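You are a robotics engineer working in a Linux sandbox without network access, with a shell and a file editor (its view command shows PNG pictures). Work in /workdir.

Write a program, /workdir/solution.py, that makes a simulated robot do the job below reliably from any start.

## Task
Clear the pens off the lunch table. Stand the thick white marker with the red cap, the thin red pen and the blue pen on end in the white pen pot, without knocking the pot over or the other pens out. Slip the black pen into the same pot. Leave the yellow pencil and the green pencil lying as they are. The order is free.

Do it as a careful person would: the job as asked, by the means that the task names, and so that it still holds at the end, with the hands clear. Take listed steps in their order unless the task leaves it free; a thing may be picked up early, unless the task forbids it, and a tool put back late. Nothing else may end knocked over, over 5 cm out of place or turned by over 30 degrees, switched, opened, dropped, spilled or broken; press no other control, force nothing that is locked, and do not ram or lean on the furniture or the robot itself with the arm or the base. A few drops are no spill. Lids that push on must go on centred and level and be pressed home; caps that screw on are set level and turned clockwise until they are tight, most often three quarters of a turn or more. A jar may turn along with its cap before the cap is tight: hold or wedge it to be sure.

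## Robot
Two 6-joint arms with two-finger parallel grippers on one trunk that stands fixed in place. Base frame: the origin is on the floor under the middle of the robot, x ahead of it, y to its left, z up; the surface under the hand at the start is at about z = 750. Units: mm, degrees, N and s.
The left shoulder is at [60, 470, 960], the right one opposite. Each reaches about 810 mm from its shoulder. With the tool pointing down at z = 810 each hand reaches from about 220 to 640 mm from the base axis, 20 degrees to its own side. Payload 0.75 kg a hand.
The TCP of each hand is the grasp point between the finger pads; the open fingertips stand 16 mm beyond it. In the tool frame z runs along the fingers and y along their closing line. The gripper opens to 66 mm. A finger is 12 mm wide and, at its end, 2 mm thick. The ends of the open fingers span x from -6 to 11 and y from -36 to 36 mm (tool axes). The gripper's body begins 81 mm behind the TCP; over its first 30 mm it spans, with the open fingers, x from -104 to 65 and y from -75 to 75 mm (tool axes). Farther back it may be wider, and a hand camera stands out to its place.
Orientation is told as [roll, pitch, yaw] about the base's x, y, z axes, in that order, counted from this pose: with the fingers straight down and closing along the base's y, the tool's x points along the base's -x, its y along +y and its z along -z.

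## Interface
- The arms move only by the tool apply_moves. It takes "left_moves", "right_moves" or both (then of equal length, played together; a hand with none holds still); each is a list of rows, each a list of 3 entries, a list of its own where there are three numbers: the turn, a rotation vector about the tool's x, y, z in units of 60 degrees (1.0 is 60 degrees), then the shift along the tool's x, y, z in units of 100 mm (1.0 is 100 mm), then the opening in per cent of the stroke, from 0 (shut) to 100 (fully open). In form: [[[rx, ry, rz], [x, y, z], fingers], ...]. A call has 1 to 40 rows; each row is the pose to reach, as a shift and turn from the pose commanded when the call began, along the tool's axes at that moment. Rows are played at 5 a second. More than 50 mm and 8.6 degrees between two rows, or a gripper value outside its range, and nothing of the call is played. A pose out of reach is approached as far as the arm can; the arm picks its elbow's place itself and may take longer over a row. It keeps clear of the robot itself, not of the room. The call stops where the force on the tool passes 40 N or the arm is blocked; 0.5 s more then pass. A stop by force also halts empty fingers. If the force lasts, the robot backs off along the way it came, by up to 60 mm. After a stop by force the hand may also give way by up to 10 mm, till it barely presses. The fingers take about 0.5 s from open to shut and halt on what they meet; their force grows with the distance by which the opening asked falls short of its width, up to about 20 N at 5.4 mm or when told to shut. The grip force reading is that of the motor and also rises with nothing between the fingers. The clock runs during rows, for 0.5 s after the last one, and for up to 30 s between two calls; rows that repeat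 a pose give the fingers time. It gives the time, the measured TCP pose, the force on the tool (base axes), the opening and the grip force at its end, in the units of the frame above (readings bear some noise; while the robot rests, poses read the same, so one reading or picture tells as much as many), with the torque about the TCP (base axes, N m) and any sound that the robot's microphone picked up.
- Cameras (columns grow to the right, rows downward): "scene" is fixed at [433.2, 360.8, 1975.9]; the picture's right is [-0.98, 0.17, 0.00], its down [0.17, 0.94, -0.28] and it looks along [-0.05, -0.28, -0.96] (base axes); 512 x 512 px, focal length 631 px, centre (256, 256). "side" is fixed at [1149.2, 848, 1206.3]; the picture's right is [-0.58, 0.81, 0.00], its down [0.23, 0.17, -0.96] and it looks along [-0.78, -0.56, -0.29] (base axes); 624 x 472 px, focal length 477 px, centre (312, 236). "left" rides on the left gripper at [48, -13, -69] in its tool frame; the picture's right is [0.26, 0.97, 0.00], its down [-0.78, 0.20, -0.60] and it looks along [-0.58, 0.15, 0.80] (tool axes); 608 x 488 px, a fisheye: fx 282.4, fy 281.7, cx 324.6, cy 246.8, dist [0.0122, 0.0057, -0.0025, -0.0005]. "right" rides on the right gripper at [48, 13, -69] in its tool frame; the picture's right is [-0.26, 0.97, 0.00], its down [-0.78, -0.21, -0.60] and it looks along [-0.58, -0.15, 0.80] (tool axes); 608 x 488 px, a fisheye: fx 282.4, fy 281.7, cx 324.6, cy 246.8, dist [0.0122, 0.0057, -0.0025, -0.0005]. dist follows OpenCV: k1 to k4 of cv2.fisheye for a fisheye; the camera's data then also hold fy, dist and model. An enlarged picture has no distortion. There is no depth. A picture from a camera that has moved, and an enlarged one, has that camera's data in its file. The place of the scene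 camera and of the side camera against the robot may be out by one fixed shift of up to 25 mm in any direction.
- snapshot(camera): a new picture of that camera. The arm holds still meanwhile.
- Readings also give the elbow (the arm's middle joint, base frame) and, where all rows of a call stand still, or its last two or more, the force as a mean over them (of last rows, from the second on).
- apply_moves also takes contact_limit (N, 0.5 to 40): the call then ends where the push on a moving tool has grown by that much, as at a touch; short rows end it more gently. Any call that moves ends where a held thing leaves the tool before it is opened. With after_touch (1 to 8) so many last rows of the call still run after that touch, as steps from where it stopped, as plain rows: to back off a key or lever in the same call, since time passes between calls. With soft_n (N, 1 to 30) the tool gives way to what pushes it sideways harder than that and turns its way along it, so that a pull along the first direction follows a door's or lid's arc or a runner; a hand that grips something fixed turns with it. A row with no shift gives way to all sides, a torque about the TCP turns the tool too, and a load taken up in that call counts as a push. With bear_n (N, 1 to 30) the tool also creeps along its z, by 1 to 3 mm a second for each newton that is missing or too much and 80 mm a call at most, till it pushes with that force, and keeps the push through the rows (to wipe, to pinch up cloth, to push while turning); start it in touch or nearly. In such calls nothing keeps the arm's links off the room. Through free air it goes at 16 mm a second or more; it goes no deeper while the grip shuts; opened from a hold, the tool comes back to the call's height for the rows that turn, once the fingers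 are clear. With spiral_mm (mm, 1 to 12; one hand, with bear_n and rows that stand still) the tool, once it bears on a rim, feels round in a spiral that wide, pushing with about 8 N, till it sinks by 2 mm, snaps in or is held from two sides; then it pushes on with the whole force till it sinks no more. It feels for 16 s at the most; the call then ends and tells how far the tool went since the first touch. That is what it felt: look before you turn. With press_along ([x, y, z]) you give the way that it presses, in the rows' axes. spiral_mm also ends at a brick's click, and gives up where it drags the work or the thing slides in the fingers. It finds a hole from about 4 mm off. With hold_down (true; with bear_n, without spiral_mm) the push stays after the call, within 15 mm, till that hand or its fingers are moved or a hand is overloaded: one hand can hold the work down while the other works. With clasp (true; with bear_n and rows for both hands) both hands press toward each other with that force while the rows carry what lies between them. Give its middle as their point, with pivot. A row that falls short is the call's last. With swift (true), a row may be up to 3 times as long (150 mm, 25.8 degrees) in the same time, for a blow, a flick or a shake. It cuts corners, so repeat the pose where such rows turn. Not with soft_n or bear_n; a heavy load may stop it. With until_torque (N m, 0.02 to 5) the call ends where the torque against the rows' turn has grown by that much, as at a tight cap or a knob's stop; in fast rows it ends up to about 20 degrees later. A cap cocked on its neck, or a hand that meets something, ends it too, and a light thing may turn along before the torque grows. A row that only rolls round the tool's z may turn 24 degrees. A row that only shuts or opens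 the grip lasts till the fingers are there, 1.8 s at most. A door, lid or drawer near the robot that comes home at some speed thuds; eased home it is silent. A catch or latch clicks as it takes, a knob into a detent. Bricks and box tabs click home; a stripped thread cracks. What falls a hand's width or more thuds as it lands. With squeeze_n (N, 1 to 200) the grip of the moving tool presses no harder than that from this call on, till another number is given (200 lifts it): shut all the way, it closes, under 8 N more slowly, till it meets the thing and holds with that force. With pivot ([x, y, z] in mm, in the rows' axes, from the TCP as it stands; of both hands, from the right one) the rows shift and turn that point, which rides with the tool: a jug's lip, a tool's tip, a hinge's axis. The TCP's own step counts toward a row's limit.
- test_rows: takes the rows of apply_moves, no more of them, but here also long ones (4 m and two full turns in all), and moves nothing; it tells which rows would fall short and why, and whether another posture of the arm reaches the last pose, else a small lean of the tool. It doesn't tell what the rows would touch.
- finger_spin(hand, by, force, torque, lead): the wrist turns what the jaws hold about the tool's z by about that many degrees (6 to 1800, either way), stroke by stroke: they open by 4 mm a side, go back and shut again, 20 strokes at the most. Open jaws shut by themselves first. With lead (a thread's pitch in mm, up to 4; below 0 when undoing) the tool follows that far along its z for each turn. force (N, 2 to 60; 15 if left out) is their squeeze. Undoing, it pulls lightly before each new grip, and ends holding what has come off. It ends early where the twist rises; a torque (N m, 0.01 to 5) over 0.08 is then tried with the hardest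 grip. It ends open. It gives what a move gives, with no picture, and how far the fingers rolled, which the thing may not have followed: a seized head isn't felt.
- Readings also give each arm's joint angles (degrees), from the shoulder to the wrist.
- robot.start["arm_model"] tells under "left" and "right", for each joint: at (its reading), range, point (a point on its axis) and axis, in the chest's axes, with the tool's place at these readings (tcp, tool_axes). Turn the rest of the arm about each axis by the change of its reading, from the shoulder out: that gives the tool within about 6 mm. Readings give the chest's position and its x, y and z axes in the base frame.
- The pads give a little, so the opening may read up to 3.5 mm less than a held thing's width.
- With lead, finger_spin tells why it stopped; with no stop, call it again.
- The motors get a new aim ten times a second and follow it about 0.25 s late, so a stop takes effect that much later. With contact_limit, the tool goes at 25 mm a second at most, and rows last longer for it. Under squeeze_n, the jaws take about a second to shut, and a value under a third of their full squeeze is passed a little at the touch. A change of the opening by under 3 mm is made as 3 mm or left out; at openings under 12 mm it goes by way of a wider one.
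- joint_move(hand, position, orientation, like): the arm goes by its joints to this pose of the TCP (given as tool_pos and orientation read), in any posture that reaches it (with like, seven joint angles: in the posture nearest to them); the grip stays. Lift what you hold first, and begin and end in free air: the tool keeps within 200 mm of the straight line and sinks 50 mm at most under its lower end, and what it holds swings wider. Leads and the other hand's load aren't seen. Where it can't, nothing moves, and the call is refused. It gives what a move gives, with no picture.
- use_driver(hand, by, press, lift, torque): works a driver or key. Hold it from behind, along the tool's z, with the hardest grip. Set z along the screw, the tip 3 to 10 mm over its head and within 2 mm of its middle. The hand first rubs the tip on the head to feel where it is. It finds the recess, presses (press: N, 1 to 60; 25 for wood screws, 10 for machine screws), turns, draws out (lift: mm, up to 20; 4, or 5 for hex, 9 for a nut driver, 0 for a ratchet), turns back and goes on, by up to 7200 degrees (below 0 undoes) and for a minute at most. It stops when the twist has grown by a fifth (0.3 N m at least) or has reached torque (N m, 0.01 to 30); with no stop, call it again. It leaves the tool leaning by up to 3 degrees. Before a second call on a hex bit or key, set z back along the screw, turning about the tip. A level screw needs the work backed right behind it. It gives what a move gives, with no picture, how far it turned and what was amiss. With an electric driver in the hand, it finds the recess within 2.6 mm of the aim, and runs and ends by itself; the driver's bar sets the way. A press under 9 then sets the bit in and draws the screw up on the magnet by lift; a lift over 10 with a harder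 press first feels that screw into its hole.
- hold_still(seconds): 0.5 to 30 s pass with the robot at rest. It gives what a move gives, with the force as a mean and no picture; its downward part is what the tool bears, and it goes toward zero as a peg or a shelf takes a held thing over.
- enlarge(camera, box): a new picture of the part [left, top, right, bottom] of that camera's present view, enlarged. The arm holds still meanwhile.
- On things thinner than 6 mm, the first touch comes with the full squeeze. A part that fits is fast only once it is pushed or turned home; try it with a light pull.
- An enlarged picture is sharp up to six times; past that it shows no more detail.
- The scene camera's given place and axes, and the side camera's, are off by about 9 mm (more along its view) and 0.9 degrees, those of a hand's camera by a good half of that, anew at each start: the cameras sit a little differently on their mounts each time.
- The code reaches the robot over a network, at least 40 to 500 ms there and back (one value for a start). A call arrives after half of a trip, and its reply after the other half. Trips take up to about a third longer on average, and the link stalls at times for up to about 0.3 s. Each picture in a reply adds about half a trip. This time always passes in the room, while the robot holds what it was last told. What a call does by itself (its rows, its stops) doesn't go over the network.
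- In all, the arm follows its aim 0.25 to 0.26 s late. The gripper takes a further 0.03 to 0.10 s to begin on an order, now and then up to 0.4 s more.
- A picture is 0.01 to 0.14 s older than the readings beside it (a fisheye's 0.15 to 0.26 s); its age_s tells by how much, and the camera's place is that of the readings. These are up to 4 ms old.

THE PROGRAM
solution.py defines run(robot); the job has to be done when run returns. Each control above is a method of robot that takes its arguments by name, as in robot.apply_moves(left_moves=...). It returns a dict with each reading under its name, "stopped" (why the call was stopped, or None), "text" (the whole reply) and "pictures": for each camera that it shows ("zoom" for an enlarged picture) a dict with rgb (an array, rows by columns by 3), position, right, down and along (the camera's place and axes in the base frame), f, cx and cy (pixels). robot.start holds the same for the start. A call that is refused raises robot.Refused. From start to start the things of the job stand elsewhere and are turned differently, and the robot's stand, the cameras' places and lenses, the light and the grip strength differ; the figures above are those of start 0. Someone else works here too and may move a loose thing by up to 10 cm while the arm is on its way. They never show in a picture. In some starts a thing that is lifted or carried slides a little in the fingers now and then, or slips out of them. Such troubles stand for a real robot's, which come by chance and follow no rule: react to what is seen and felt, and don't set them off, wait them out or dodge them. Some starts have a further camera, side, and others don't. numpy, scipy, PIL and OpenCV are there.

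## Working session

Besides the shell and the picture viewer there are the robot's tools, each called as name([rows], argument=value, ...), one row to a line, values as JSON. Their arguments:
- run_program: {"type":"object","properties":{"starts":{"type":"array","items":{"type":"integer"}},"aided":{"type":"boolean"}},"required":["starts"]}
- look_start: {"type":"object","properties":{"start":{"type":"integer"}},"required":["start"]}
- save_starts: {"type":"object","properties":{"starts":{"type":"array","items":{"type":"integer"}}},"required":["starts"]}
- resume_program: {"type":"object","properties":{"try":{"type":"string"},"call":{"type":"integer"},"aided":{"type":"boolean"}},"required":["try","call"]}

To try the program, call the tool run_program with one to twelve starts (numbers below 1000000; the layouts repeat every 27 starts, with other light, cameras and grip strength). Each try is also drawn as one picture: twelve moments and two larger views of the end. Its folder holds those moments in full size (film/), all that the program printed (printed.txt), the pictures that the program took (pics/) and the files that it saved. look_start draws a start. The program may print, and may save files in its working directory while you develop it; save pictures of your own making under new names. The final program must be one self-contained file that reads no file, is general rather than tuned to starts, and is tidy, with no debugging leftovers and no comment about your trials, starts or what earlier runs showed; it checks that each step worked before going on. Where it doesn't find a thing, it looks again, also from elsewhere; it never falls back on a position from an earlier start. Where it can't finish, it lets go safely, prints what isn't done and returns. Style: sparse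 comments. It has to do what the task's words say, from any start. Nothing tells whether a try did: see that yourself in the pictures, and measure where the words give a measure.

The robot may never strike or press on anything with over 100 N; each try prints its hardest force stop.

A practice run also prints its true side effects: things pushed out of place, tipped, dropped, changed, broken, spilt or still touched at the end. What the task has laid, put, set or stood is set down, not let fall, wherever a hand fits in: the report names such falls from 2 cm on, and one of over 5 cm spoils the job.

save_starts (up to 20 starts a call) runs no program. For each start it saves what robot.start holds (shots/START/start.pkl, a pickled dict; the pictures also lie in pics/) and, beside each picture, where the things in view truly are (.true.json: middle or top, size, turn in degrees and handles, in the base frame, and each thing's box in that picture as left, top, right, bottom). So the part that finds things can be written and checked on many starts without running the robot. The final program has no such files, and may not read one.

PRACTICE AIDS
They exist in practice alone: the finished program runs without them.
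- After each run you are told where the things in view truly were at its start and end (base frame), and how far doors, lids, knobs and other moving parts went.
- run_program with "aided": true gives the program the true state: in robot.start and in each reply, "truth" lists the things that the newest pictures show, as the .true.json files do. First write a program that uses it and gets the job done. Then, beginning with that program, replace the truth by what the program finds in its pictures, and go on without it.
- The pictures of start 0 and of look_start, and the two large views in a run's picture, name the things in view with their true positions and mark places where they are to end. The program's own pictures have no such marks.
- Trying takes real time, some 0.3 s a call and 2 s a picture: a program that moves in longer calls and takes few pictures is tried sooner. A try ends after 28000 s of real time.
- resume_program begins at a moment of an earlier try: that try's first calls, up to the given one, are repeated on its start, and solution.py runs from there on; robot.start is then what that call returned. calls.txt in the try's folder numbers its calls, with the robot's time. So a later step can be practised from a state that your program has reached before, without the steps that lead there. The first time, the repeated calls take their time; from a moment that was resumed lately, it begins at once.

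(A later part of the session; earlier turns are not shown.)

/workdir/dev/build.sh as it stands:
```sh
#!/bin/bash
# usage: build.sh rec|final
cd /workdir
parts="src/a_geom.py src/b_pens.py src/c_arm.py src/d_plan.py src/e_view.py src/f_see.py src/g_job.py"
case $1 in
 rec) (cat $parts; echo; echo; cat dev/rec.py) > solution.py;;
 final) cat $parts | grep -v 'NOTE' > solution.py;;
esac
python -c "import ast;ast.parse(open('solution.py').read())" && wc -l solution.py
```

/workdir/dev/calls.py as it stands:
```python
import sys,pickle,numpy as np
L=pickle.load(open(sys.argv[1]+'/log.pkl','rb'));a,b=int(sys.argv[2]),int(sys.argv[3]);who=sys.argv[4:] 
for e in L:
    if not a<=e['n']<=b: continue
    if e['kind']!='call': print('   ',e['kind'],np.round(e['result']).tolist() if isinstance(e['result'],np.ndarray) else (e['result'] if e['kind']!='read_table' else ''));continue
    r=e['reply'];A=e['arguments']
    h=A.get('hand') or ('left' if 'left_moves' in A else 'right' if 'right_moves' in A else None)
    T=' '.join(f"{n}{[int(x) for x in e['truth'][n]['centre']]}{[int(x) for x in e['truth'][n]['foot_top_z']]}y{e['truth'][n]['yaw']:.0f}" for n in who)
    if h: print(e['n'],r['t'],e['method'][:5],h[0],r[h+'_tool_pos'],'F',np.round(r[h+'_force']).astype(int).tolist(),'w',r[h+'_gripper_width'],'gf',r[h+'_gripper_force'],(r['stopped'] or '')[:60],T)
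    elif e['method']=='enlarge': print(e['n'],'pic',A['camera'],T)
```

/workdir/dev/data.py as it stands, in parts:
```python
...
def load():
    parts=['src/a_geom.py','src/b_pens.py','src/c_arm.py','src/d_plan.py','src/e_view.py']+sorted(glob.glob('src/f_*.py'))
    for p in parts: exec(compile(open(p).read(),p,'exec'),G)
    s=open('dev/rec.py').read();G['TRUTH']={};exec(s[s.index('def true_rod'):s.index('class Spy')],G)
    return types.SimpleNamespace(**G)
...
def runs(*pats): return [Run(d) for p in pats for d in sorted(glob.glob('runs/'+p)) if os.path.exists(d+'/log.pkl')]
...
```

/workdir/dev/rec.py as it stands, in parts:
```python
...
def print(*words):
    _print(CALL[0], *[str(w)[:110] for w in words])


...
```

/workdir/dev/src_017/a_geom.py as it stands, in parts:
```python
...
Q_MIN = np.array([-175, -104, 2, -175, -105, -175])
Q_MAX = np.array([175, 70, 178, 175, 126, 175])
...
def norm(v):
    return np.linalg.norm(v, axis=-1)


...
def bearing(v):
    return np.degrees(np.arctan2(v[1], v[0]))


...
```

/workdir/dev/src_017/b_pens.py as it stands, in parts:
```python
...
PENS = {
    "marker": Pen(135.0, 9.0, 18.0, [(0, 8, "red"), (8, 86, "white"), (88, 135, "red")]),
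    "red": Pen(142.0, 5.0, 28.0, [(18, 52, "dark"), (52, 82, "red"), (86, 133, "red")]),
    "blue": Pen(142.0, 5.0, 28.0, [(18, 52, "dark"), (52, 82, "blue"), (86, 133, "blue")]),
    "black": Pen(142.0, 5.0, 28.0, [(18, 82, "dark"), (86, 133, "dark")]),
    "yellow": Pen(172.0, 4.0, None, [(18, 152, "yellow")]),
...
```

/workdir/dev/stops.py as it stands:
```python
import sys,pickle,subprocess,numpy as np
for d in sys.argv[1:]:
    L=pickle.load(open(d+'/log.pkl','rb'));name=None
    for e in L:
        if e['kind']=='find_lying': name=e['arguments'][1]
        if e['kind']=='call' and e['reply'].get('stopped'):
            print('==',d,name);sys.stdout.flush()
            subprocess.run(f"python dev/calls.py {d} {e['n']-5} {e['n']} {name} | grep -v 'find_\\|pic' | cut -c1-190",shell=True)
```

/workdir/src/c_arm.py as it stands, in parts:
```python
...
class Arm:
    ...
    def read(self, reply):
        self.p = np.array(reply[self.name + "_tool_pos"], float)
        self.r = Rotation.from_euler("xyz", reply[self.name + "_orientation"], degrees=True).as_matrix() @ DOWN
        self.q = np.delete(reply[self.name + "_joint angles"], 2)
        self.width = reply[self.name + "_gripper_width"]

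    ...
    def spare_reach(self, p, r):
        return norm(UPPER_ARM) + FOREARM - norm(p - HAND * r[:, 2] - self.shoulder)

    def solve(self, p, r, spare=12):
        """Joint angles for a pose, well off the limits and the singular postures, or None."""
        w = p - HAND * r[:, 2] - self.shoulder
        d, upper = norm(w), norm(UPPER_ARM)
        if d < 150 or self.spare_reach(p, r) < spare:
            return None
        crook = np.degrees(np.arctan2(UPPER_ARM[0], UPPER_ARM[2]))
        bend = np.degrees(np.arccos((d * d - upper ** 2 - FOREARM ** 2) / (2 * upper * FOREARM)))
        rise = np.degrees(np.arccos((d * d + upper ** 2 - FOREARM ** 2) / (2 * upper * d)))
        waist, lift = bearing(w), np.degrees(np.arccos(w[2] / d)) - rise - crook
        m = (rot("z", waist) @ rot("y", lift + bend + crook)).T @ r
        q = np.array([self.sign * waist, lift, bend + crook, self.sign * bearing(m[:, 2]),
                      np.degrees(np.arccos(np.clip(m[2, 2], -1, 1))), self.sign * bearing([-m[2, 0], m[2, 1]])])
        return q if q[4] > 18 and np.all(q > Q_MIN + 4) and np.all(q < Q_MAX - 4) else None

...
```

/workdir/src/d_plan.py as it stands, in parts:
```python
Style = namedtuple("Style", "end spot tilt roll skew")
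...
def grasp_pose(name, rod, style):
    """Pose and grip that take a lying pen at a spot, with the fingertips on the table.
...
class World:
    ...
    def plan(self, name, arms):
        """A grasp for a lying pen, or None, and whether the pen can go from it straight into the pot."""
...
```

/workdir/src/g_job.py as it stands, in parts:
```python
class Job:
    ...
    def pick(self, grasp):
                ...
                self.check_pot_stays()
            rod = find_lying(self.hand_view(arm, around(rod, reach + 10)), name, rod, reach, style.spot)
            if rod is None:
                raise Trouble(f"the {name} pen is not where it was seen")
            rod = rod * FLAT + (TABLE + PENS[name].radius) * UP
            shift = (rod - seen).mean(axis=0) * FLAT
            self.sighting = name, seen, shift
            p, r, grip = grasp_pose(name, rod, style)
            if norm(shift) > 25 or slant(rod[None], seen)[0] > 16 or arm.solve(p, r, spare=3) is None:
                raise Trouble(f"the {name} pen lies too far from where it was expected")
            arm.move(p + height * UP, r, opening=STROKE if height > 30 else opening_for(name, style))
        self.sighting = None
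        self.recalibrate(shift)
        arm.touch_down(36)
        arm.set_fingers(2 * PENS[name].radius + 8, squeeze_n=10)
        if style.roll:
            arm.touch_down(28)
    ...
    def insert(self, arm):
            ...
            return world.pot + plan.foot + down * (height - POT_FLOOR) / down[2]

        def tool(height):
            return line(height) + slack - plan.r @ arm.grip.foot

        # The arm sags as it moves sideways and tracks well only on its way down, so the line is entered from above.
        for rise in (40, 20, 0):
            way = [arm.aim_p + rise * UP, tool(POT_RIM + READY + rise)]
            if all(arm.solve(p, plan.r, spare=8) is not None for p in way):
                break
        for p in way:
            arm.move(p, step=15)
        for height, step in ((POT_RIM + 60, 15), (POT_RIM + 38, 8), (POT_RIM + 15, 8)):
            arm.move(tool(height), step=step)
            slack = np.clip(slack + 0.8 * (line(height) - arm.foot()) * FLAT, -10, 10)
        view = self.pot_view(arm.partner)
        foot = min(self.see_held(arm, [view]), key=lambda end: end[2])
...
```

run_program(starts=[2027,2037,2028,2030,2042,2040,2044,2035], aided=true)

```text
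start 2027: the program ran to its end; ended at 601 s after 484 calls; force stops 0; side effects: none; picture: runs/019_start2027/film.png
truly, at the start (base frame, mm): marker pen middle [581.0, 393.0, 759.0], turned -36.0 degrees; pot of pens top [649.0, 145.0, 754.0], turned -177.0 degrees; pen middle [523.0, 251.0, 755.0], turned -13.0 degrees; pen middle [453.0, -210.0, 755.0], turned 149.0 degrees; pen middle [630.0, -64.0, 755.0], turned -20.0 degrees; pen pot middle [649.0, 145.0, 799.0], turned -177.0 degrees
truly, at the end (base frame, mm): marker pen middle [662.0, 141.0, 816.0], turned 98.0 degrees; pot of pens top [648.0, 145.0, 754.0], turned -177.0 degrees; pen middle [640.0, 136.0, 814.0], turned -69.0 degrees; pen middle [647.0, 143.0, 816.0], turned -82.0 degrees; pen middle [633.0, 125.0, 819.0], turned -63.0 degrees; pen pot middle [648.0, 145.0, 799.0], turned -177.0 degrees; paper cup middle [500.0, -750.0, 806.0], turned 90.0 degrees
11 plan red left (0, 28.0, 0, 0, 0) True 2.0 
20 Looking again: the red pen lies too far from where it was expected.
30 plan red left (0, 28.0, 0, 0, 0) True 2.0 
69 lean red 8.5 [-14, -7, 148] 127.6 
85 release red 2.2 0.0 -0.4 [0, 1, 0] [-2, 16, 5] [-3, 20, 4] true low -2
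113 plan marker left (0, 18.0, 10, 0, 0) True 1.0 
146 lean marker 4.2 [-4, -6, 137] 139.9 
163 release marker 10.4 0.0 0.0 [0, 2, 0] [13, 14, 11] [11, 17, 4] true low -1
191 plan blue right (0, 60, 20, 0, 0) False 0.0 
242 plan blue left (0, 28.0, 10, 0, 0) True 1.1 
276 lean blue 8.0 [3, 10, 142] 134.6 
292 release blue 10.9 0.0 0.9 [4, 1, 0] [3, 25, 7] [-3, 28, 4] true low -3
320 plan black right (1, 60, 45, 8, 42) False 12.7 
327 Looking again: the black pen lies too far from where it was expected.
348 plan black right (1, 60, 36, 8, 42) False 9.0 
406 plan black left (0, 28.0, 10, 0, 0) True 1.0 
440 lean black 8.4 [-3, 5, 140] 135.9 
456 release black 14.9 0.0 1.5 [0, 1, 0] [-19, 4, 7] [-20, 6, 4] true low -2
484 The marker and the three pens stand in the pot.
calls 484 pictures 118 t [601.2]

start 2037: the program ran to its end; ended at 557 s after 393 calls; force stops 0; side effects: none; picture: runs/019_start2037/film.png
truly, at the start (base frame, mm): marker pen middle [421.0, 140.0, 759.0], turned -12.0 degrees; pot of pens top [586.0, -19.0, 754.0], turned 34.0 degrees; pen middle [473.0, -9.0, 755.0], turned -114.0 degrees; pen middle [568.0, -293.0, 755.0], turned 173.0 degrees; pen middle [655.0, -177.0, 755.0], turned 100.0 degrees; pen pot middle [586.0, -19.0, 799.0], turned 34.0 degrees
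truly, at the end (base frame, mm): marker pen middle [568.0, -16.0, 821.0], turned -29.0 degrees; pot of pens top [586.0, -19.0, 754.0], turned 34.0 degrees; pen middle [583.0, -14.0, 813.0], turned 99.0 degrees; pen middle [594.0, -11.0, 814.0], turned 104.0 degrees; pen middle [602.0, 1.0, 821.0], turned 109.0 degrees; pen pot middle [586.0, -19.0, 799.0], turned 34.0 degrees
10 plan red right (0, 28.0, 10, 0, 0) True 1.0 
45 lean red 10.9 [10, -1, 155] 121.6 
58 lean red 2.8 [-4, -6, 152] 125.4 
74 release red 0.5 0.0 -4.6 [3, -2, 0] [7, -19, 1] [4, -18, 4] true low -1
103 plan black right (1, 60, 36, -8, -28) False 6.8 
161 plan marker left (0, 18.0, 0, 0, 0) True 3.0 
193 lean marker 2.8 [-5, -6, 152] 120.8 
209 release marker 9.3 0.0 3.0 [-2, 0, 0] [-16, 1, 9] [-17, 1, 4] true low 0
237 plan blue right (0, 28.0, 0, 0, 0) True 2.0 
272 lean blue 7.0 [2, 4, 149] 122.2 
288 release blue 22.4 0.0 -3.0 [-1, -1, 0] [16, -28, 3] [21, -29, 4] true low -1
316 plan black right (0, 28.0, 10, 0, 0) True 1.3 
349 lean black 8.1 [8, -1, 149] 126.5 
365 release black 25.2 35.0 -7.9 [0, -2, 0] [23, -7, 33] [25, -12, 4] true low 28
393 The marker and the three pens stand in the pot.
calls 393 pictures 89 t [557.3]

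start 2028: the program ran to its end; ended at 432 s after 363 calls; force stops 0; side effects: none; picture: runs/019_start2028/film.png
truly, at the start (base frame, mm): marker pen middle [398.0, 256.0, 759.0], turned 150.0 degrees; pot of pens top [574.0, 18.0, 754.0], turned -148.0 degrees; pen middle [397.0, 44.0, 755.0], turned 167.0 degrees; pen middle [546.0, -323.0, 755.0], turned -127.0 degrees; pen middle [418.0, -190.0, 755.0], turned 128.0 degrees; pen pot middle [574.0, 18.0, 799.0], turned -148.0 degrees
truly, at the end (base frame, mm): marker pen middle [587.0, 15.0, 818.0], turned 148.0 degrees; pot of pens top [573.0, 19.0, 754.0], turned -148.0 degrees; pen middle [575.0, 32.0, 813.0], turned 23.0 degrees; pen middle [559.0, 27.0, 816.0], turned 80.0 degrees; pen middle [568.0, 22.0, 816.0], turned 80.0 degrees; pen pot middle [573.0, 19.0, 799.0], turned -148.0 degrees
13 plan red left (0, 28.0, 10, 0, 0) True 1.0 
23 Looking again: the red pen is not where it was seen.
33 plan marker left (0, 18.0, 10, -8, 0) True 2.3 
41 Looking again: the marker pen lies too far from where it was expected.
51 plan marker left (0, 18.0, 10, 0, -14) True 2.6 
85 lean marker 4.6 [-8, 4, 161] 114.8 
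101 release marker 2.3 0.0 1.6 [5, 0, 0] [-7, 7, 7] [-14, 11, 4] true low -2
129 plan red left (0, 28.0, 10, 0, 0) True 1.0 
164 lean red 4.2 [-5, -17, 161] 114.8 
180 release red 4.2 0.0 2.2 [-2, -2, 0] [-21, -5, 8] [-24, -3, 4] true low -1
209 plan blue right (0, 28.0, 0, 0, 0) True 2.1 
242 lean blue 2.6 [-1, 5, 164] 107.8 
258 release blue 7.2 5.0 -7.1 [0, -1, 0] [-13, -20, 4] [-12, -20, 4] true low 0
285 plan black right (0, 28.0, 0, 0, 0) True 2.7 
291 camera right [7, -1, -7] [2, 1, -1] 0.7 
320 lean black 1.0 [-3, 11, 158] 112.7 
336 release black 11.4 0.0 -5.9 [0, -1, 0] [-8, -21, 0] [-5, -20, 4] true low 0
363 The marker and the three pens stand in the pot.
calls 363 pictures 87 t [432.2]

start 2030: the program ran to its end; ended at 428 s after 330 calls; force stops 0; side effects: none; picture: runs/019_start2030/film.png
truly, at the start (base frame, mm): marker pen middle [564.0, 287.0, 759.0], turned -95.0 degrees; pot of pens top [585.0, 33.0, 754.0], turned 152.0 degrees; pen middle [520.0, 113.0, 755.0], turned 178.0 degrees; pen middle [515.0, -322.0, 755.0], turned -37.0 degrees; pen middle [428.0, -98.0, 755.0], turned -162.0 degrees; pen pot middle [585.0, 33.0, 799.0], turned 152.0 degrees
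truly, at the end (base frame, mm): marker pen middle [606.0, 49.0, 822.0], turned -128.0 degrees; pot of pens top [585.0, 33.0, 754.0], turned 152.0 degrees; pen middle [589.0, 27.0, 813.0], turned -74.0 degrees; pen middle [582.0, 49.0, 815.0], turned 32.0 degrees; pen middle [582.0, 34.0, 821.0], turned 25.0 degrees; pen pot middle [585.0, 33.0, 799.0], turned 152.0 degrees
11 plan red left (0, 28.0, 10, 0, 0) True 2.0 
35 Looking again: it found no way there; nothing moved.
55 lean red 3.8 [8, 9, 160] 114.1 
71 release red 0.8 0.0 -2.3 [4, -1, 0] [-3, 15, 3] [-8, 18, 4] true low -1
98 plan marker left (0, 18.0, 10, 0, 0) True 1.0 
133 lean marker 1.2 [3, -6, 159] 117.7 
149 release marker 7.7 0.0 -1.5 [1, 1, 0] [13, 8, 4] [11, 9, 4] true low 0
177 plan blue right (0, 28.0, 0, 0, 0) True 3.1 
211 lean blue 2.9 [-19, 14, 165] 105.8 
227 release blue 11.0 10.0 -6.1 [-1, 0, 0] [-23, -7, 10] [-23, -6, 4] true low 3
253 plan black right (0, 28.0, 0, 0, 0) True 4.4 
287 lean black 1.2 [-2, 8, 159] 111.9 
303 release black 9.3 0.0 -0.5 [0, 0, 0] [-18, -12, 5] [-20, -11, 4] true low -1
329 The marker and the three pens stand in the pot.
calls 329 pictures 78 t [428.3]

start 2042: the program ran to its end; ended at 542 s after 439 calls; force stops 0; side effects: none; picture: runs/019_start2042/film.png
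truly, at the start (base frame, mm): marker pen middle [667.0, 159.0, 759.0], turned 129.0 degrees; pot of pens top [569.0, 15.0, 754.0], turned 130.0 degrees; pen middle [622.0, 98.0, 755.0], turned -47.0 degrees; pen middle [505.0, -246.0, 755.0], turned -123.0 degrees; pen middle [384.0, 1.0, 755.0], turned -26.0 degrees; pen pot middle [569.0, 15.0, 799.0], turned 130.0 degrees
truly, at the end (base frame, mm): marker pen middle [574.0, 29.0, 818.0], turned -103.0 degrees; pot of pens top [569.0, 15.0, 754.0], turned 130.0 degrees; pen middle [575.0, 6.0, 813.0], turned -4.0 degrees; pen middle [563.0, 24.0, 824.0], turned 25.0 degrees; pen middle [562.0, 5.0, 822.0], turned 71.0 degrees; pen pot middle [569.0, 15.0, 799.0], turned 130.0 degrees; shift list middle [283.0, -636.0, 750.0], its own corners [[359.0, -802.0, 750.0], [464.0, -620.0, 750.0], [207.0, -471.0, 751.0], [102.0, -653.0, 750.0]], 100% lying open
10 plan red left (1, 60, 28, 0, -14) False 5.4 
18 Looking again: the red pen lies too far from where it was expected.
28 plan red left (1, 60, 36, 0, 0) False 5.8 
72 plan marker left (1, 60, 36, 8, 0) False 3.5 
119 plan marker right (0, 18.0, 0, 0, 0) True 2.0 
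153 lean marker 0.3 [5, -6, 154] 119.3 
169 release marker 1.3 0.0 0.2 [1, 1, 0] [-3, -12, 6] [-5, -15, 4] true low -1
196 plan red left (0, 28.0, 10, 0, 0) True 1.0 
234 lean red 2.2 [5, 9, 159] 116.7 
250 release red 4.9 0.0 -3.8 [0, -4, 0] [-22, 0, 2] [-23, 4, 4] true low -1
279 plan blue right (0, 28.0, 0, 0, 0) True 2.0 
311 lean blue 4.0 [4, -13, 153] 116.7 
327 release blue 12.0 5.0 -5.2 [-2, 1, 0] [-20, 6, 6] [-21, 6, 4] true low -1
354 plan black right (0, 28.0, 0, -8, 0) True 3.3 
396 lean black 1.4 [5, -3, 163] 109.4 
412 release black 16.0 5.0 -2.5 [0, -2, 0] [-15, -23, 8] [-15, -25, 4] true low -1
439 The marker and the three pens stand in the pot.
calls 439 pictures 107 t [542.1]

start 2040: the program ran to its end; ended at 524 s after 462 calls; force stops 0; side effects: none; picture: runs/019_start2040/film.png
truly, at the start (base frame, mm): marker pen middle [468.0, 260.0, 759.0], turned -109.0 degrees; pot of pens top [530.0, 85.0, 754.0], turned -125.0 degrees; pen middle [401.0, 84.0, 755.0], turned 106.0 degrees; pen middle [488.0, -230.0, 755.0], turned 162.0 degrees; pen middle [446.0, -94.0, 755.0], turned -8.0 degrees; pen pot middle [530.0, 85.0, 799.0], turned -125.0 degrees
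truly, at the end (base frame, mm): marker pen middle [542.0, 72.0, 819.0], turned 98.0 degrees; pot of pens top [530.0, 85.0, 754.0], turned -125.0 degrees; pen middle [524.0, 87.0, 819.0], turned -7.0 degrees; pen middle [533.0, 90.0, 814.0], turned 44.0 degrees; pen middle [534.0, 105.0, 819.0], turned 38.0 degrees; pen pot middle [530.0, 85.0, 799.0], turned -125.0 degrees
11 plan marker left (0, 18.0, 20, 0, 0) True 0.0 
48 lean marker 1.6 [0, -6, 160] 119.7 
64 release marker 1.9 0.0 -1.6 [2, 1, 0] [-1, 14, 4] [-2, 16, 4] true low -1
92 plan red left (0, 28.0, 20, 0, 0) True 0.0 
103 Looking again: the red pen lies too far from where it was expected.
124 plan red left (0, 28.0, 28, 0, 28) True 4.4 
144 Looking again: the grip missed the red pen.
168 plan red right (1, 60, 20, 0, 0) False 0.5 
227 plan blue right (0, 28.0, 0, 0, 0) True 3.6 
261 lean blue 5.7 [-3, -21, 156] 115.8 
277 release blue 6.0 5.0 -2.6 [-2, 0, 0] [-19, -4, 8] [-22, -5, 4] true low -1
303 plan black right (0, 28.0, 0, 0, 0) True 4.3 
340 lean black 1.9 [8, -24, 148] 122.7 
356 release black 10.1 0.0 -0.0 [-2, -1, 0] [-21, 6, 6] [-22, 6, 4] true low -1
382 plan red left (0, 28.0, 20, 0, 0) True 0.0 
419 lean red 2.9 [-1, 2, 157] 120.6 
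435 release red 14.6 0.0 -3.1 [0, -2, 0] [-29, 5, 3] [-30, 6, 4] true low -1
462 The marker and the three pens stand in the pot.
calls 462 pictures 118 t [524.4]

start 2044: the program ran to its end; ended at 638 s after 569 calls; force stops 1, the hardest at 40 N; side effects: none; picture: runs/019_start2044/film.png
truly, at the start (base frame, mm): marker pen middle [510.0, 328.0, 759.0], turned 138.0 degrees; pot of pens top [466.0, 123.0, 754.0], turned 136.0 degrees; pen middle [461.0, 224.0, 755.0], turned -170.0 degrees; pen middle [477.0, -181.0, 755.0], turned 15.0 degrees; pen middle [523.0, -40.0, 755.0], turned -51.0 degrees; pen pot middle [466.0, 123.0, 799.0], turned 136.0 degrees
truly, at the end (base frame, mm): marker pen middle [475.0, 128.0, 815.0], turned 158.0 degrees; pot of pens top [466.0, 123.0, 754.0], turned 136.0 degrees; pen middle [472.0, 103.0, 820.0], turned -79.0 degrees; pen middle [450.0, 134.0, 815.0], turned 74.0 degrees; pen middle [467.0, 120.0, 823.0], turned 22.0 degrees; pen pot middle [466.0, 123.0, 799.0], turned 136.0 degrees; paper cup middle [550.0, -700.0, 806.0], turned 90.0 degrees
11 plan red left (0, 28.0, 20, 0, -14) True 2.6 
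46 lean red 2.5 [-1, -4, 169] 111.3 
62 release red 2.1 5.0 -2.4 [0, 1, 0] [-7, 14, 8] [-8, 16, 4] true low 7
89 plan black right (0, 60, 20, -8, -14) False 3.5 
97 Looking again: the black pen lies too far from where it was expected.
119 plan black left (1, 60, 28, 8, 0) False 3.4 
127 Looking again: the black pen lies too far from where it was expected.
149 plan black right (0, 60, 20, -8, -28) False 4.4 
157 Looking again: the black pen lies too far from where it was expected.
179 plan marker left (0, 18.0, 20, 0, 0) True 0.6 
205 Looking again: the marker pen is no longer in the hand.
229 plan marker left (0, 18.0, 20, 0, 0) True 0.0 
265 lean marker 4.4 [-5, 7, 158] 126.5 
281 release marker 7.2 0.0 -2.1 [-1, -1, 0] [-19, 9, 4] [-20, 10, 4] true low 0
309 plan blue right (0, 28.0, 0, 0, 0) True 2.8 
332 Looking again: the blue pen is no longer in the hand.
355 plan blue right (0, 28.0, 10, 0, 0) True 4.1 
388 lean blue 7.6 [7, -6, 161] 114.5 
404 release blue 8.2 0.0 -6.1 [1, 2, 0] [-18, -17, 0] [-17, -20, 4] true low -1
431 plan black right (1, 24, 20, 8, 28) False 5.0 
489 plan black left (0, 28.0, 20, 0, 0) True 0.0 
526 lean black 6.7 [-10, -4, 158] 123.0 
542 release black 16.5 0.0 -2.1 [0, -1, 0] [-18, -11, 4] [-19, -11, 4] true low 0
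569 The marker and the three pens stand in the pot.
calls 569 pictures 153 t [637.5]

start 2035: the program ran to its end; ended at 787 s after 712 calls; force stops 1, the hardest at 40 N; side effects: none; picture: runs/019_start2035/film.png
truly, at the start (base frame, mm): marker pen middle [470.0, 246.0, 759.0], turned 49.0 degrees; pot of pens top [603.0, 101.0, 754.0], turned -156.0 degrees; pen middle [439.0, 93.0, 755.0], turned -62.0 degrees; pen middle [522.0, -213.0, 755.0], turned 50.0 degrees; pen middle [676.0, -151.0, 755.0], turned 49.0 degrees; pen pot middle [603.0, 101.0, 799.0], turned -156.0 degrees
truly, at the end (base frame, mm): marker pen middle [615.0, 93.0, 819.0], turned 120.0 degrees; pot of pens top [603.0, 101.0, 754.0], turned -157.0 degrees; pen middle [610.0, 111.0, 814.0], turned -7.0 degrees; pen middle [597.0, 115.0, 814.0], turned 47.0 degrees; pen middle [602.0, 105.0, 816.0], turned 49.0 degrees; pen pot middle [603.0, 101.0, 799.0], turned -157.0 degrees
10 plan marker left (0, 18.0, 20, 0, 0) True 0.0 
17 Looking again: the marker pen lies too far from where it was expected.
26 plan marker left (0, 18.0, 10, 0, 0) True 1.0 
60 lean marker 2.6 [12, 9, 166] 108.5 
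76 release marker 3.7 5.0 -2.8 [3, 1, 0] [-4, 12, 8] [-8, 14, 4] true low -1
104 plan red left (0, 28.0, 0, -8, 0) True 3.7 
147 lean red 1.8 [3, 10, 158] 116.3 
163 release red 3.6 0.0 -1.9 [-1, 0, 0] [-22, 1, 4] [-23, 0, 4] true low -1
191 plan blue right (1, 60, 20, 0, 0) False 0.0 
240 plan blue left (0, 28.0, 20, 0, 0) True 0.1 
275 lean blue 1.9 [-6, 5, 149] 128.2 
291 release blue 3.6 0.0 -0.8 [-1, -1, 0] [-17, -8, 5] [-19, -9, 4] true low -1
319 plan black right (1, 60, 36, -8, -14) False 5.8 
326 Looking again: the black pen lies too far from where it was expected.
347 plan black right (1, 60, 45, -8, 0) False 8.1 
360 Looking again: the black pen lies too far from where it was expected.
382 plan black right (1, 60, 36, -8, -14) False 6.0 
390 Looking again: the black pen lies too far from where it was expected.
411 plan black right (1, 60, 45, 0, -14) False 8.4 
424 Looking again: the black pen lies too far from where it was expected.
446 plan black right (1, 60, 36, -8, 0) False 4.1 
454 Looking again: the black pen lies too far from where it was expected.
475 plan black right (1, 60, 45, -8, 0) False 8.1 
489 Looking again: stopped in row 1 (right hand): the force on the tool passed its limit at 40 N (the readings are
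511 plan black right (1, 60, 45, 0, -14) False 8.4 
525 Looking again: the black pen lies too far from where it was expected.
547 plan black right (1, 60, 36, 0, -14) False 4.5 
555 Looking again: the black pen lies too far from where it was expected.
576 plan black right (1, 60, 45, -8, 0) False 8.1 
630 plan black left (0, 28.0, 20, 0, 0) True 0.7 
667 lean black 5.5 [-6, 2, 152] 126.8 
683 release black 11.2 0.0 4.2 [-1, -2, 0] [-13, -21, 10] [-17, -19, 4] true low -1
712 The marker and the three pens stand in the pot.
calls 712 pictures 204 t [787.1]
```

```bash
cd /workdir; cat > /tmp/w.py <<'E'
import sys,re;sys.path.insert(0,'dev');from t_reach import *
np.set_printoptions(precision=0)
for d in sys.argv[1:]:
    r=runs(d)[0];st=None
    plans=[(int(m[1]),m[2],m[3],[float(x) for x in m[4].split(',')]) for m in re.finditer(r'(\d+) plan (\w+) (\w+) \((.*)\)',open(r.d+'/printed.txt').read())]
    bad=[int(m[1]) for m in re.finditer(r'(\d+) Looking again: (the \w+ pen lies|stopped|the grip)',open(r.d+'/printed.txt').read())]
    for k,(n,name,hand,style) in enumerate(plans):
        nxt=plans[k+1][0] if k+1<len(plans) else 9999
        if not any(n<b<nxt for b in bad): continue
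        a=arms[hand=='right'];style=S.Style(int(style[0]),*style[1:]);print(d,n,name,hand,tuple(style))
        F=[e for e in r.log if e['kind']=='find_lying' and n<e['n']<nxt]
        for rod in [F[0]['arguments'][2]]+[e['result'] for e in F]:
            if rod is None: continue
            rod=rod*S.FLAT+(750+S.PENS[name].radius)*S.UP;p,R,_=S.grasp_pose(name,rod,style);q=a.solve(p,R,spare=0.01)
            print('    ',rod.mean(0)[:2],'yaw %.0f'%S.bearing(rod[1]-rod[0]),'spare %.0f'%a.spare_reach(p,R),q)
E
python /tmp/w.py 019_start2035 019_start2044 019_start2040; grep -n "40 N" runs/019_start2044/printed.txt; python dev/stops.py 019_start2044 2>&1 | tail -5
```

```text
019_start2035 10 marker left (0, 18.0, 20.0, 0.0, 0.0)
     [436. 258.] yaw 49 spare 181 [ 46.  35. 102. -27.  48. 114.]
     [481. 252.] yaw 45 spare 153 [ 42.  38.  95. -27.  50. 105.]
019_start2035 319 black right (1, 60.0, 36.0, -8.0, -14.0)
     [ 677. -146.] yaw -130 spare 26 [29. 65. 45. -5. 33. -6.]
     [ 681. -135.] yaw -136 spare 16 None
019_start2035 347 black right (1, 60.0, 45.0, -8.0, 0.0)
     [ 681. -135.] yaw -131 spare 37 [ 25.  64.  52.  31.  23. -52.]
     [ 685. -138.] yaw -135 spare 37 [ 26.  64.  52.  22.  21. -40.]
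     [ 682. -148.] yaw -136 spare 44 [ 25.  63.  55.  25.  19. -42.]
     [ 681. -153.] yaw -140 spare 48 None
019_start2035 382 black right (1, 60.0, 36.0, -8.0, -14.0)
     [ 682. -152.] yaw -130 spare 25 [28. 66. 44. -4. 33. -8.]
     [ 682. -134.] yaw -136 spare 15 None
019_start2035 411 black right (1, 60.0, 45.0, 0.0, -14.0)
     [ 681. -135.] yaw -130 spare 38 [ 27.  64.  52.  19.  20. -24.]
     [ 681. -139.] yaw -136 spare 41 [28. 63. 54.  4. 18. -5.]
     [ 684. -146.] yaw -137 spare 41 [27. 63. 54.  3. 18. -4.]
     [ 675. -153.] yaw -139 spare 52 None
019_start2035 446 black right (1, 60.0, 36.0, -8.0, 0.0)
     [ 676. -152.] yaw -130 spare 28 [ 25.  65.  46.  15.  34. -37.]
     [ 684. -136.] yaw -135 spare 14 None
019_start2035 475 black right (1, 60.0, 45.0, -8.0, 0.0)
     [ 684. -136.] yaw -130 spare 34 [ 25.  65.  50.  31.  24. -52.]
     [ 685. -137.] yaw -136 spare 37 [ 26.  64.  51.  21.  21. -39.]
     [ 682. -148.] yaw -137 spare 45 [ 26.  62.  55.  22.  18. -39.]
     [ 687. -149.] yaw -139 spare 41 [ 26.  63.  53.  17.  19. -33.]
019_start2035 511 black right (1, 60.0, 45.0, 0.0, -14.0)
     [ 687. -149.] yaw -130 spare 39 [ 25.  64.  52.  21.  21. -27.]
     [ 685. -140.] yaw -136 spare 38 [28. 64. 52.  6. 19. -8.]
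     [ 685. -145.] yaw -137 spare 41 [27. 63. 54.  3. 18. -4.]
     [ 675. -153.] yaw -140 spare 53 None
019_start2035 547 black right (1, 60.0, 36.0, 0.0, -14.0)
     [ 675. -153.] yaw -130 spare 27 [ 26.  65.  46.  10.  34. -16.]
     [ 683. -136.] yaw -136 spare 14 None
019_start2044 89 black right (0, 60.0, 20.0, -8.0, -14.0)
     [523. -51.] yaw 128 spare 27 [ 35.  62.  46.  21.  62. -89.]
     [521. -21.] yaw 123 spare 18 [ 38.  66.  39.  18.  62. -79.]
019_start2044 119 black left (1, 60.0, 28.0, 8.0, 0.0)
     [522. -21.] yaw 128 spare 23 [49. 65. 43. -8. 44. -1.]
     [529. -47.] yaw 127 spare -2 None
019_start2044 149 black right (0, 60.0, 20.0, -8.0, -28.0)
     [529. -46.] yaw 128 spare 34 [ 36.  60.  50.  18.  55. -74.]
     [522. -21.] yaw 122 spare 31 [ 39.  61.  48.  15.  54. -63.]
019_start2040 92 red left (0, 28.0, 20.0, 0.0, 0.0)
     [398.  76.] yaw -74 spare 190 [ 43.  33. 104.  23.  27. -50.]
     [401.  80.] yaw -74 spare 189 [ 42.  34. 104.  24.  27. -52.]
     [439.   2.] yaw -73 spare 109 [ 46.  45.  81.  15.  37. -38.]
019_start2040 124 red left (0, 28.0, 28.0, 0.0, 28.0)
     [445. -13.] yaw -73 spare 127 [51. 43. 87. -7. 22. 11.]
     [448.  -8.] yaw -74 spare 129 [50. 43. 87. -4. 22.  7.]
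     [448.  -9.] yaw -74 spare 129 [50. 43. 87. -5. 22.  8.]
     [447.  -8.] yaw -73 spare 130 [50. 43. 88. -6. 21. 10.]
Traceback (most recent call last):
  File "/workdir/dev/stops.py", line 3, in <module>
    L=pickle.load(open(d+'/log.pkl','rb'));name=None
                  ~~~~^^^^^^^^^^^^^^^^^^^
FileNotFoundError: [Errno 2] No such file or directory: '019_start2044/log.pkl'
```

```bash
cd /workdir; python - <<'E'
import pickle
for d in ['019_start2044']:
    for e in pickle.load(open(f'runs/{d}/log.pkl','rb')):
        if e['kind']=='call' and e['reply'].get('stopped'): print(d,e['n'],e['method'],e['reply']['stopped'][:150])
E
python dev/calls.py runs/019_start2044 199 212 marker; python dev/calls.py runs/019_start2044 326 338 blue;  python dev/calls.py runs/019_start2040 136 146 red
```

```text
019_start2044 128 joint_move stopped (left hand): the force on the tool passed its limit at 40 N (the readings are from after the stop); the commanded pose is now the measured one
019_start2044 205 joint_move stopped (left hand): the held thing left the tool; the commanded pose is now the measured one
019_start2044 332 joint_move stopped (right hand): the held thing left the tool; the commanded pose is now the measured one
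199 209.9 apply l [548.4, 292.0, 768.2] F [-22, 10, 14] w 42.9 gf 0.0  marker[510, 328, 759][750, 768]y138
200 210.8 apply l [548.3, 291.8, 768.3] F [11, -4, 6] w 43.2 gf 0.0  marker[510, 328, 759][750, 768]y138
201 212.3 apply l [548.0, 292.7, 768.1] F [4, -2, 2] w 25.1 gf 0.1  marker[510, 328, 759][750, 768]y138
202 213.5 apply l [547.2, 291.8, 767.7] F [25, -11, 7] w 15.8 gf 19.9  marker[510, 327, 759][750, 768]y137
203 215.8 apply l [543.7, 291.5, 856.0] F [-3, 2, -8] w 15.8 gf 20.3  marker[507, 328, 849][837, 861]y137
204 217.0 joint l [551.4, 288.0, 920.0] F [36, -15, 4] w 17.2 gf 0.2  marker[530, 308, 852][788, 916]y142
205 217.6 joint l [551.2, 288.1, 919.6] F [4, -2, 1] w 0.0 gf 20.1 stopped (left hand): the held thing left the tool; the comma marker[546, 283, 758][746, 771]y-33
206 218.7 apply l [551.2, 288.1, 919.6] F [-8, 3, -1] w 34.0 gf 0.0  marker[546, 283, 758][746, 771]y-33
207 220.2 joint l [499.3, 400.2, 1024.8] F [25, -6, 7] w 34.0 gf 0.0  marker[546, 283, 758][746, 771]y-33
208 221.7 joint l [374.6, 481.5, 1091.4] F [16, -1, 7] w 34.0 gf 0.1  marker[546, 283, 758][746, 771]y-33
209 223.3 joint l [232.9, 508.5, 1073.5] F [9, 0, 9] w 34.0 gf 0.0  marker[546, 283, 758][746, 771]y-33
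210 224.2 joint l [238.7, 509.8, 1060.8] F [-2, 1, 4] w 34.0 gf 0.0  marker[546, 283, 758][746, 771]y-33
211 pic scene marker[546, 283, 758][746, 771]y-33
212 pic scene marker[546, 283, 758][746, 771]y-33
326 351.5 apply r [509.3, -168.1, 768.5] F [-1, 1, 12] w 34.6 gf 0.0  blue[477, -181, 755][750, 760]y15
327 352.3 apply r [509.2, -168.2, 768.6] F [-1, -1, 6] w 34.6 gf 0.2  blue[477, -181, 755][750, 760]y15
328 353.7 apply r [508.0, -170.2, 768.5] F [-20, -13, 5] w 19.8 gf 0.5  blue[477, -181, 755][750, 760]y15
329 355.1 apply r [507.9, -170.6, 768.1] F [0, 1, 4] w 8.2 gf 19.4  blue[477, -182, 755][750, 760]y15
330 357.4 apply r [506.0, -172.9, 854.7] F [-2, -3, -9] w 8.2 gf 19.9  blue[475, -184, 843][835, 850]y14
331 358.5 joint r [514.0, -168.6, 921.7] F [18, 11, -1] w 9.6 gf 0.1  blue[531, -169, 848][779, 917]y-170
332 359.1 joint r [514.0, -168.3, 922.7] F [-6, -4, -3] w 0.0 gf 20.4 stopped (right hand): the held thing left the tool; the comm blue[584, -138, 756][749, 763]y-146
333 360.2 apply r [514.0, -168.2, 922.6] F [0, 2, 1] w 34.0 gf 0.0  blue[589, -146, 755][750, 760]y-146
334 361.6 joint r [481.3, -330.1, 1013.3] F [19, 7, 4] w 34.0 gf 0.0  blue[589, -146, 755][750, 760]y-146
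335 363.0 joint r [372.5, -453.3, 1075.1] F [15, 1, 5] w 34.0 gf 0.2  blue[589, -146, 755][750, 760]y-146
336 364.4 joint r [234.6, -507.6, 1073.8] F [10, -1, 5] w 34.0 gf 0.0  blue[589, -146, 755][750, 760]y-146
337 365.4 joint r [239.9, -509.5, 1061.1] F [-1, 0, 4] w 34.0 gf 0.1  blue[589, -146, 755][750, 760]y-146
338 pic scene blue[589, -146, 755][750, 760]y-146
136 147.5 apply l [431.7, 39.4, 784.9] F [1, 0, 4] w 49.1 gf 0.0  red[446, -4, 755][750, 760]y106
138 pic left red[446, -4, 755][750, 760]y106
    find_lying [[426.0, 60.0, 755.0], [467.0, -76.0, 756.0]]
139 149.7 apply l [430.0, 40.3, 770.7] F [4, -3, 4] w 49.1 gf 0.0  red[446, -4, 755][750, 760]y106
140 150.5 apply l [430.0, 40.2, 769.0] F [0, 2, 9] w 48.9 gf 0.1  red[446, -4, 755][750, 760]y106
141 151.3 apply l [430.4, 39.3, 768.8] F [-3, 6, 12] w 48.9 gf 0.1  red[446, -4, 755][750, 760]y106
142 152.1 apply l [430.3, 39.4, 768.8] F [0, 1, 5] w 48.9 gf 0.1  red[446, -4, 755][750, 760]y106
143 154.7 apply l [428.8, 39.0, 768.6] F [0, 0, 5] w 18.6 gf 0.6  red[446, -4, 755][750, 760]y106
144 156.0 apply l [428.7, 39.0, 768.6] F [1, 0, 4] w 0.0 gf 0.1  red[465, -31, 755][749, 761]y115
145 157.4 apply l [428.9, 39.2, 768.7] F [0, 0, -1] w 34.0 gf 0.6  red[465, -31, 755][749, 761]y115
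146 159.6 apply l [423.0, 45.8, 835.5] F [-2, 2, -8] w 34.0 gf 0.2  red[465, -31, 755][749, 761]y115
```

```bash
cd /workdir; python - <<'E'
import sys;sys.path.insert(0,'dev');from sub import *
sub('src/c_arm.py',
('''    def solve(self, p, r, spare=12):
        """Joint angles for a pose, well off the limits and the singular postures, or None."""''',
'''    def solve(self, p, r, margin=4):
        """Joint angles for a pose, by a margin off the limits and the singular postures, or None."""'''),
('self.spare_reach(p, r) < spare:','self.spare_reach(p, r) < 3 * margin:'),
('return q if q[4] > 18 and np.all(q > Q_MIN + 4) and np.all(q < Q_MAX - 4) else None','return q if q[4] > 6 + 3 * margin and np.all(q > Q_MIN + margin) and np.all(q < Q_MAX - margin) else None'))
sub('src/g_job.py',
('norm(shift) > 25 or','norm(shift) > 32 or'),
('arm.solve(p, r, spare=3)','arm.solve(p, r, margin=1)'),
('arm.solve(p, plan.r, spare=8)','arm.solve(p, plan.r, margin=3)'))
E
grep -n "spare=" src/*.py; dev/build.sh rec
```

```text
1303 solution.py
```

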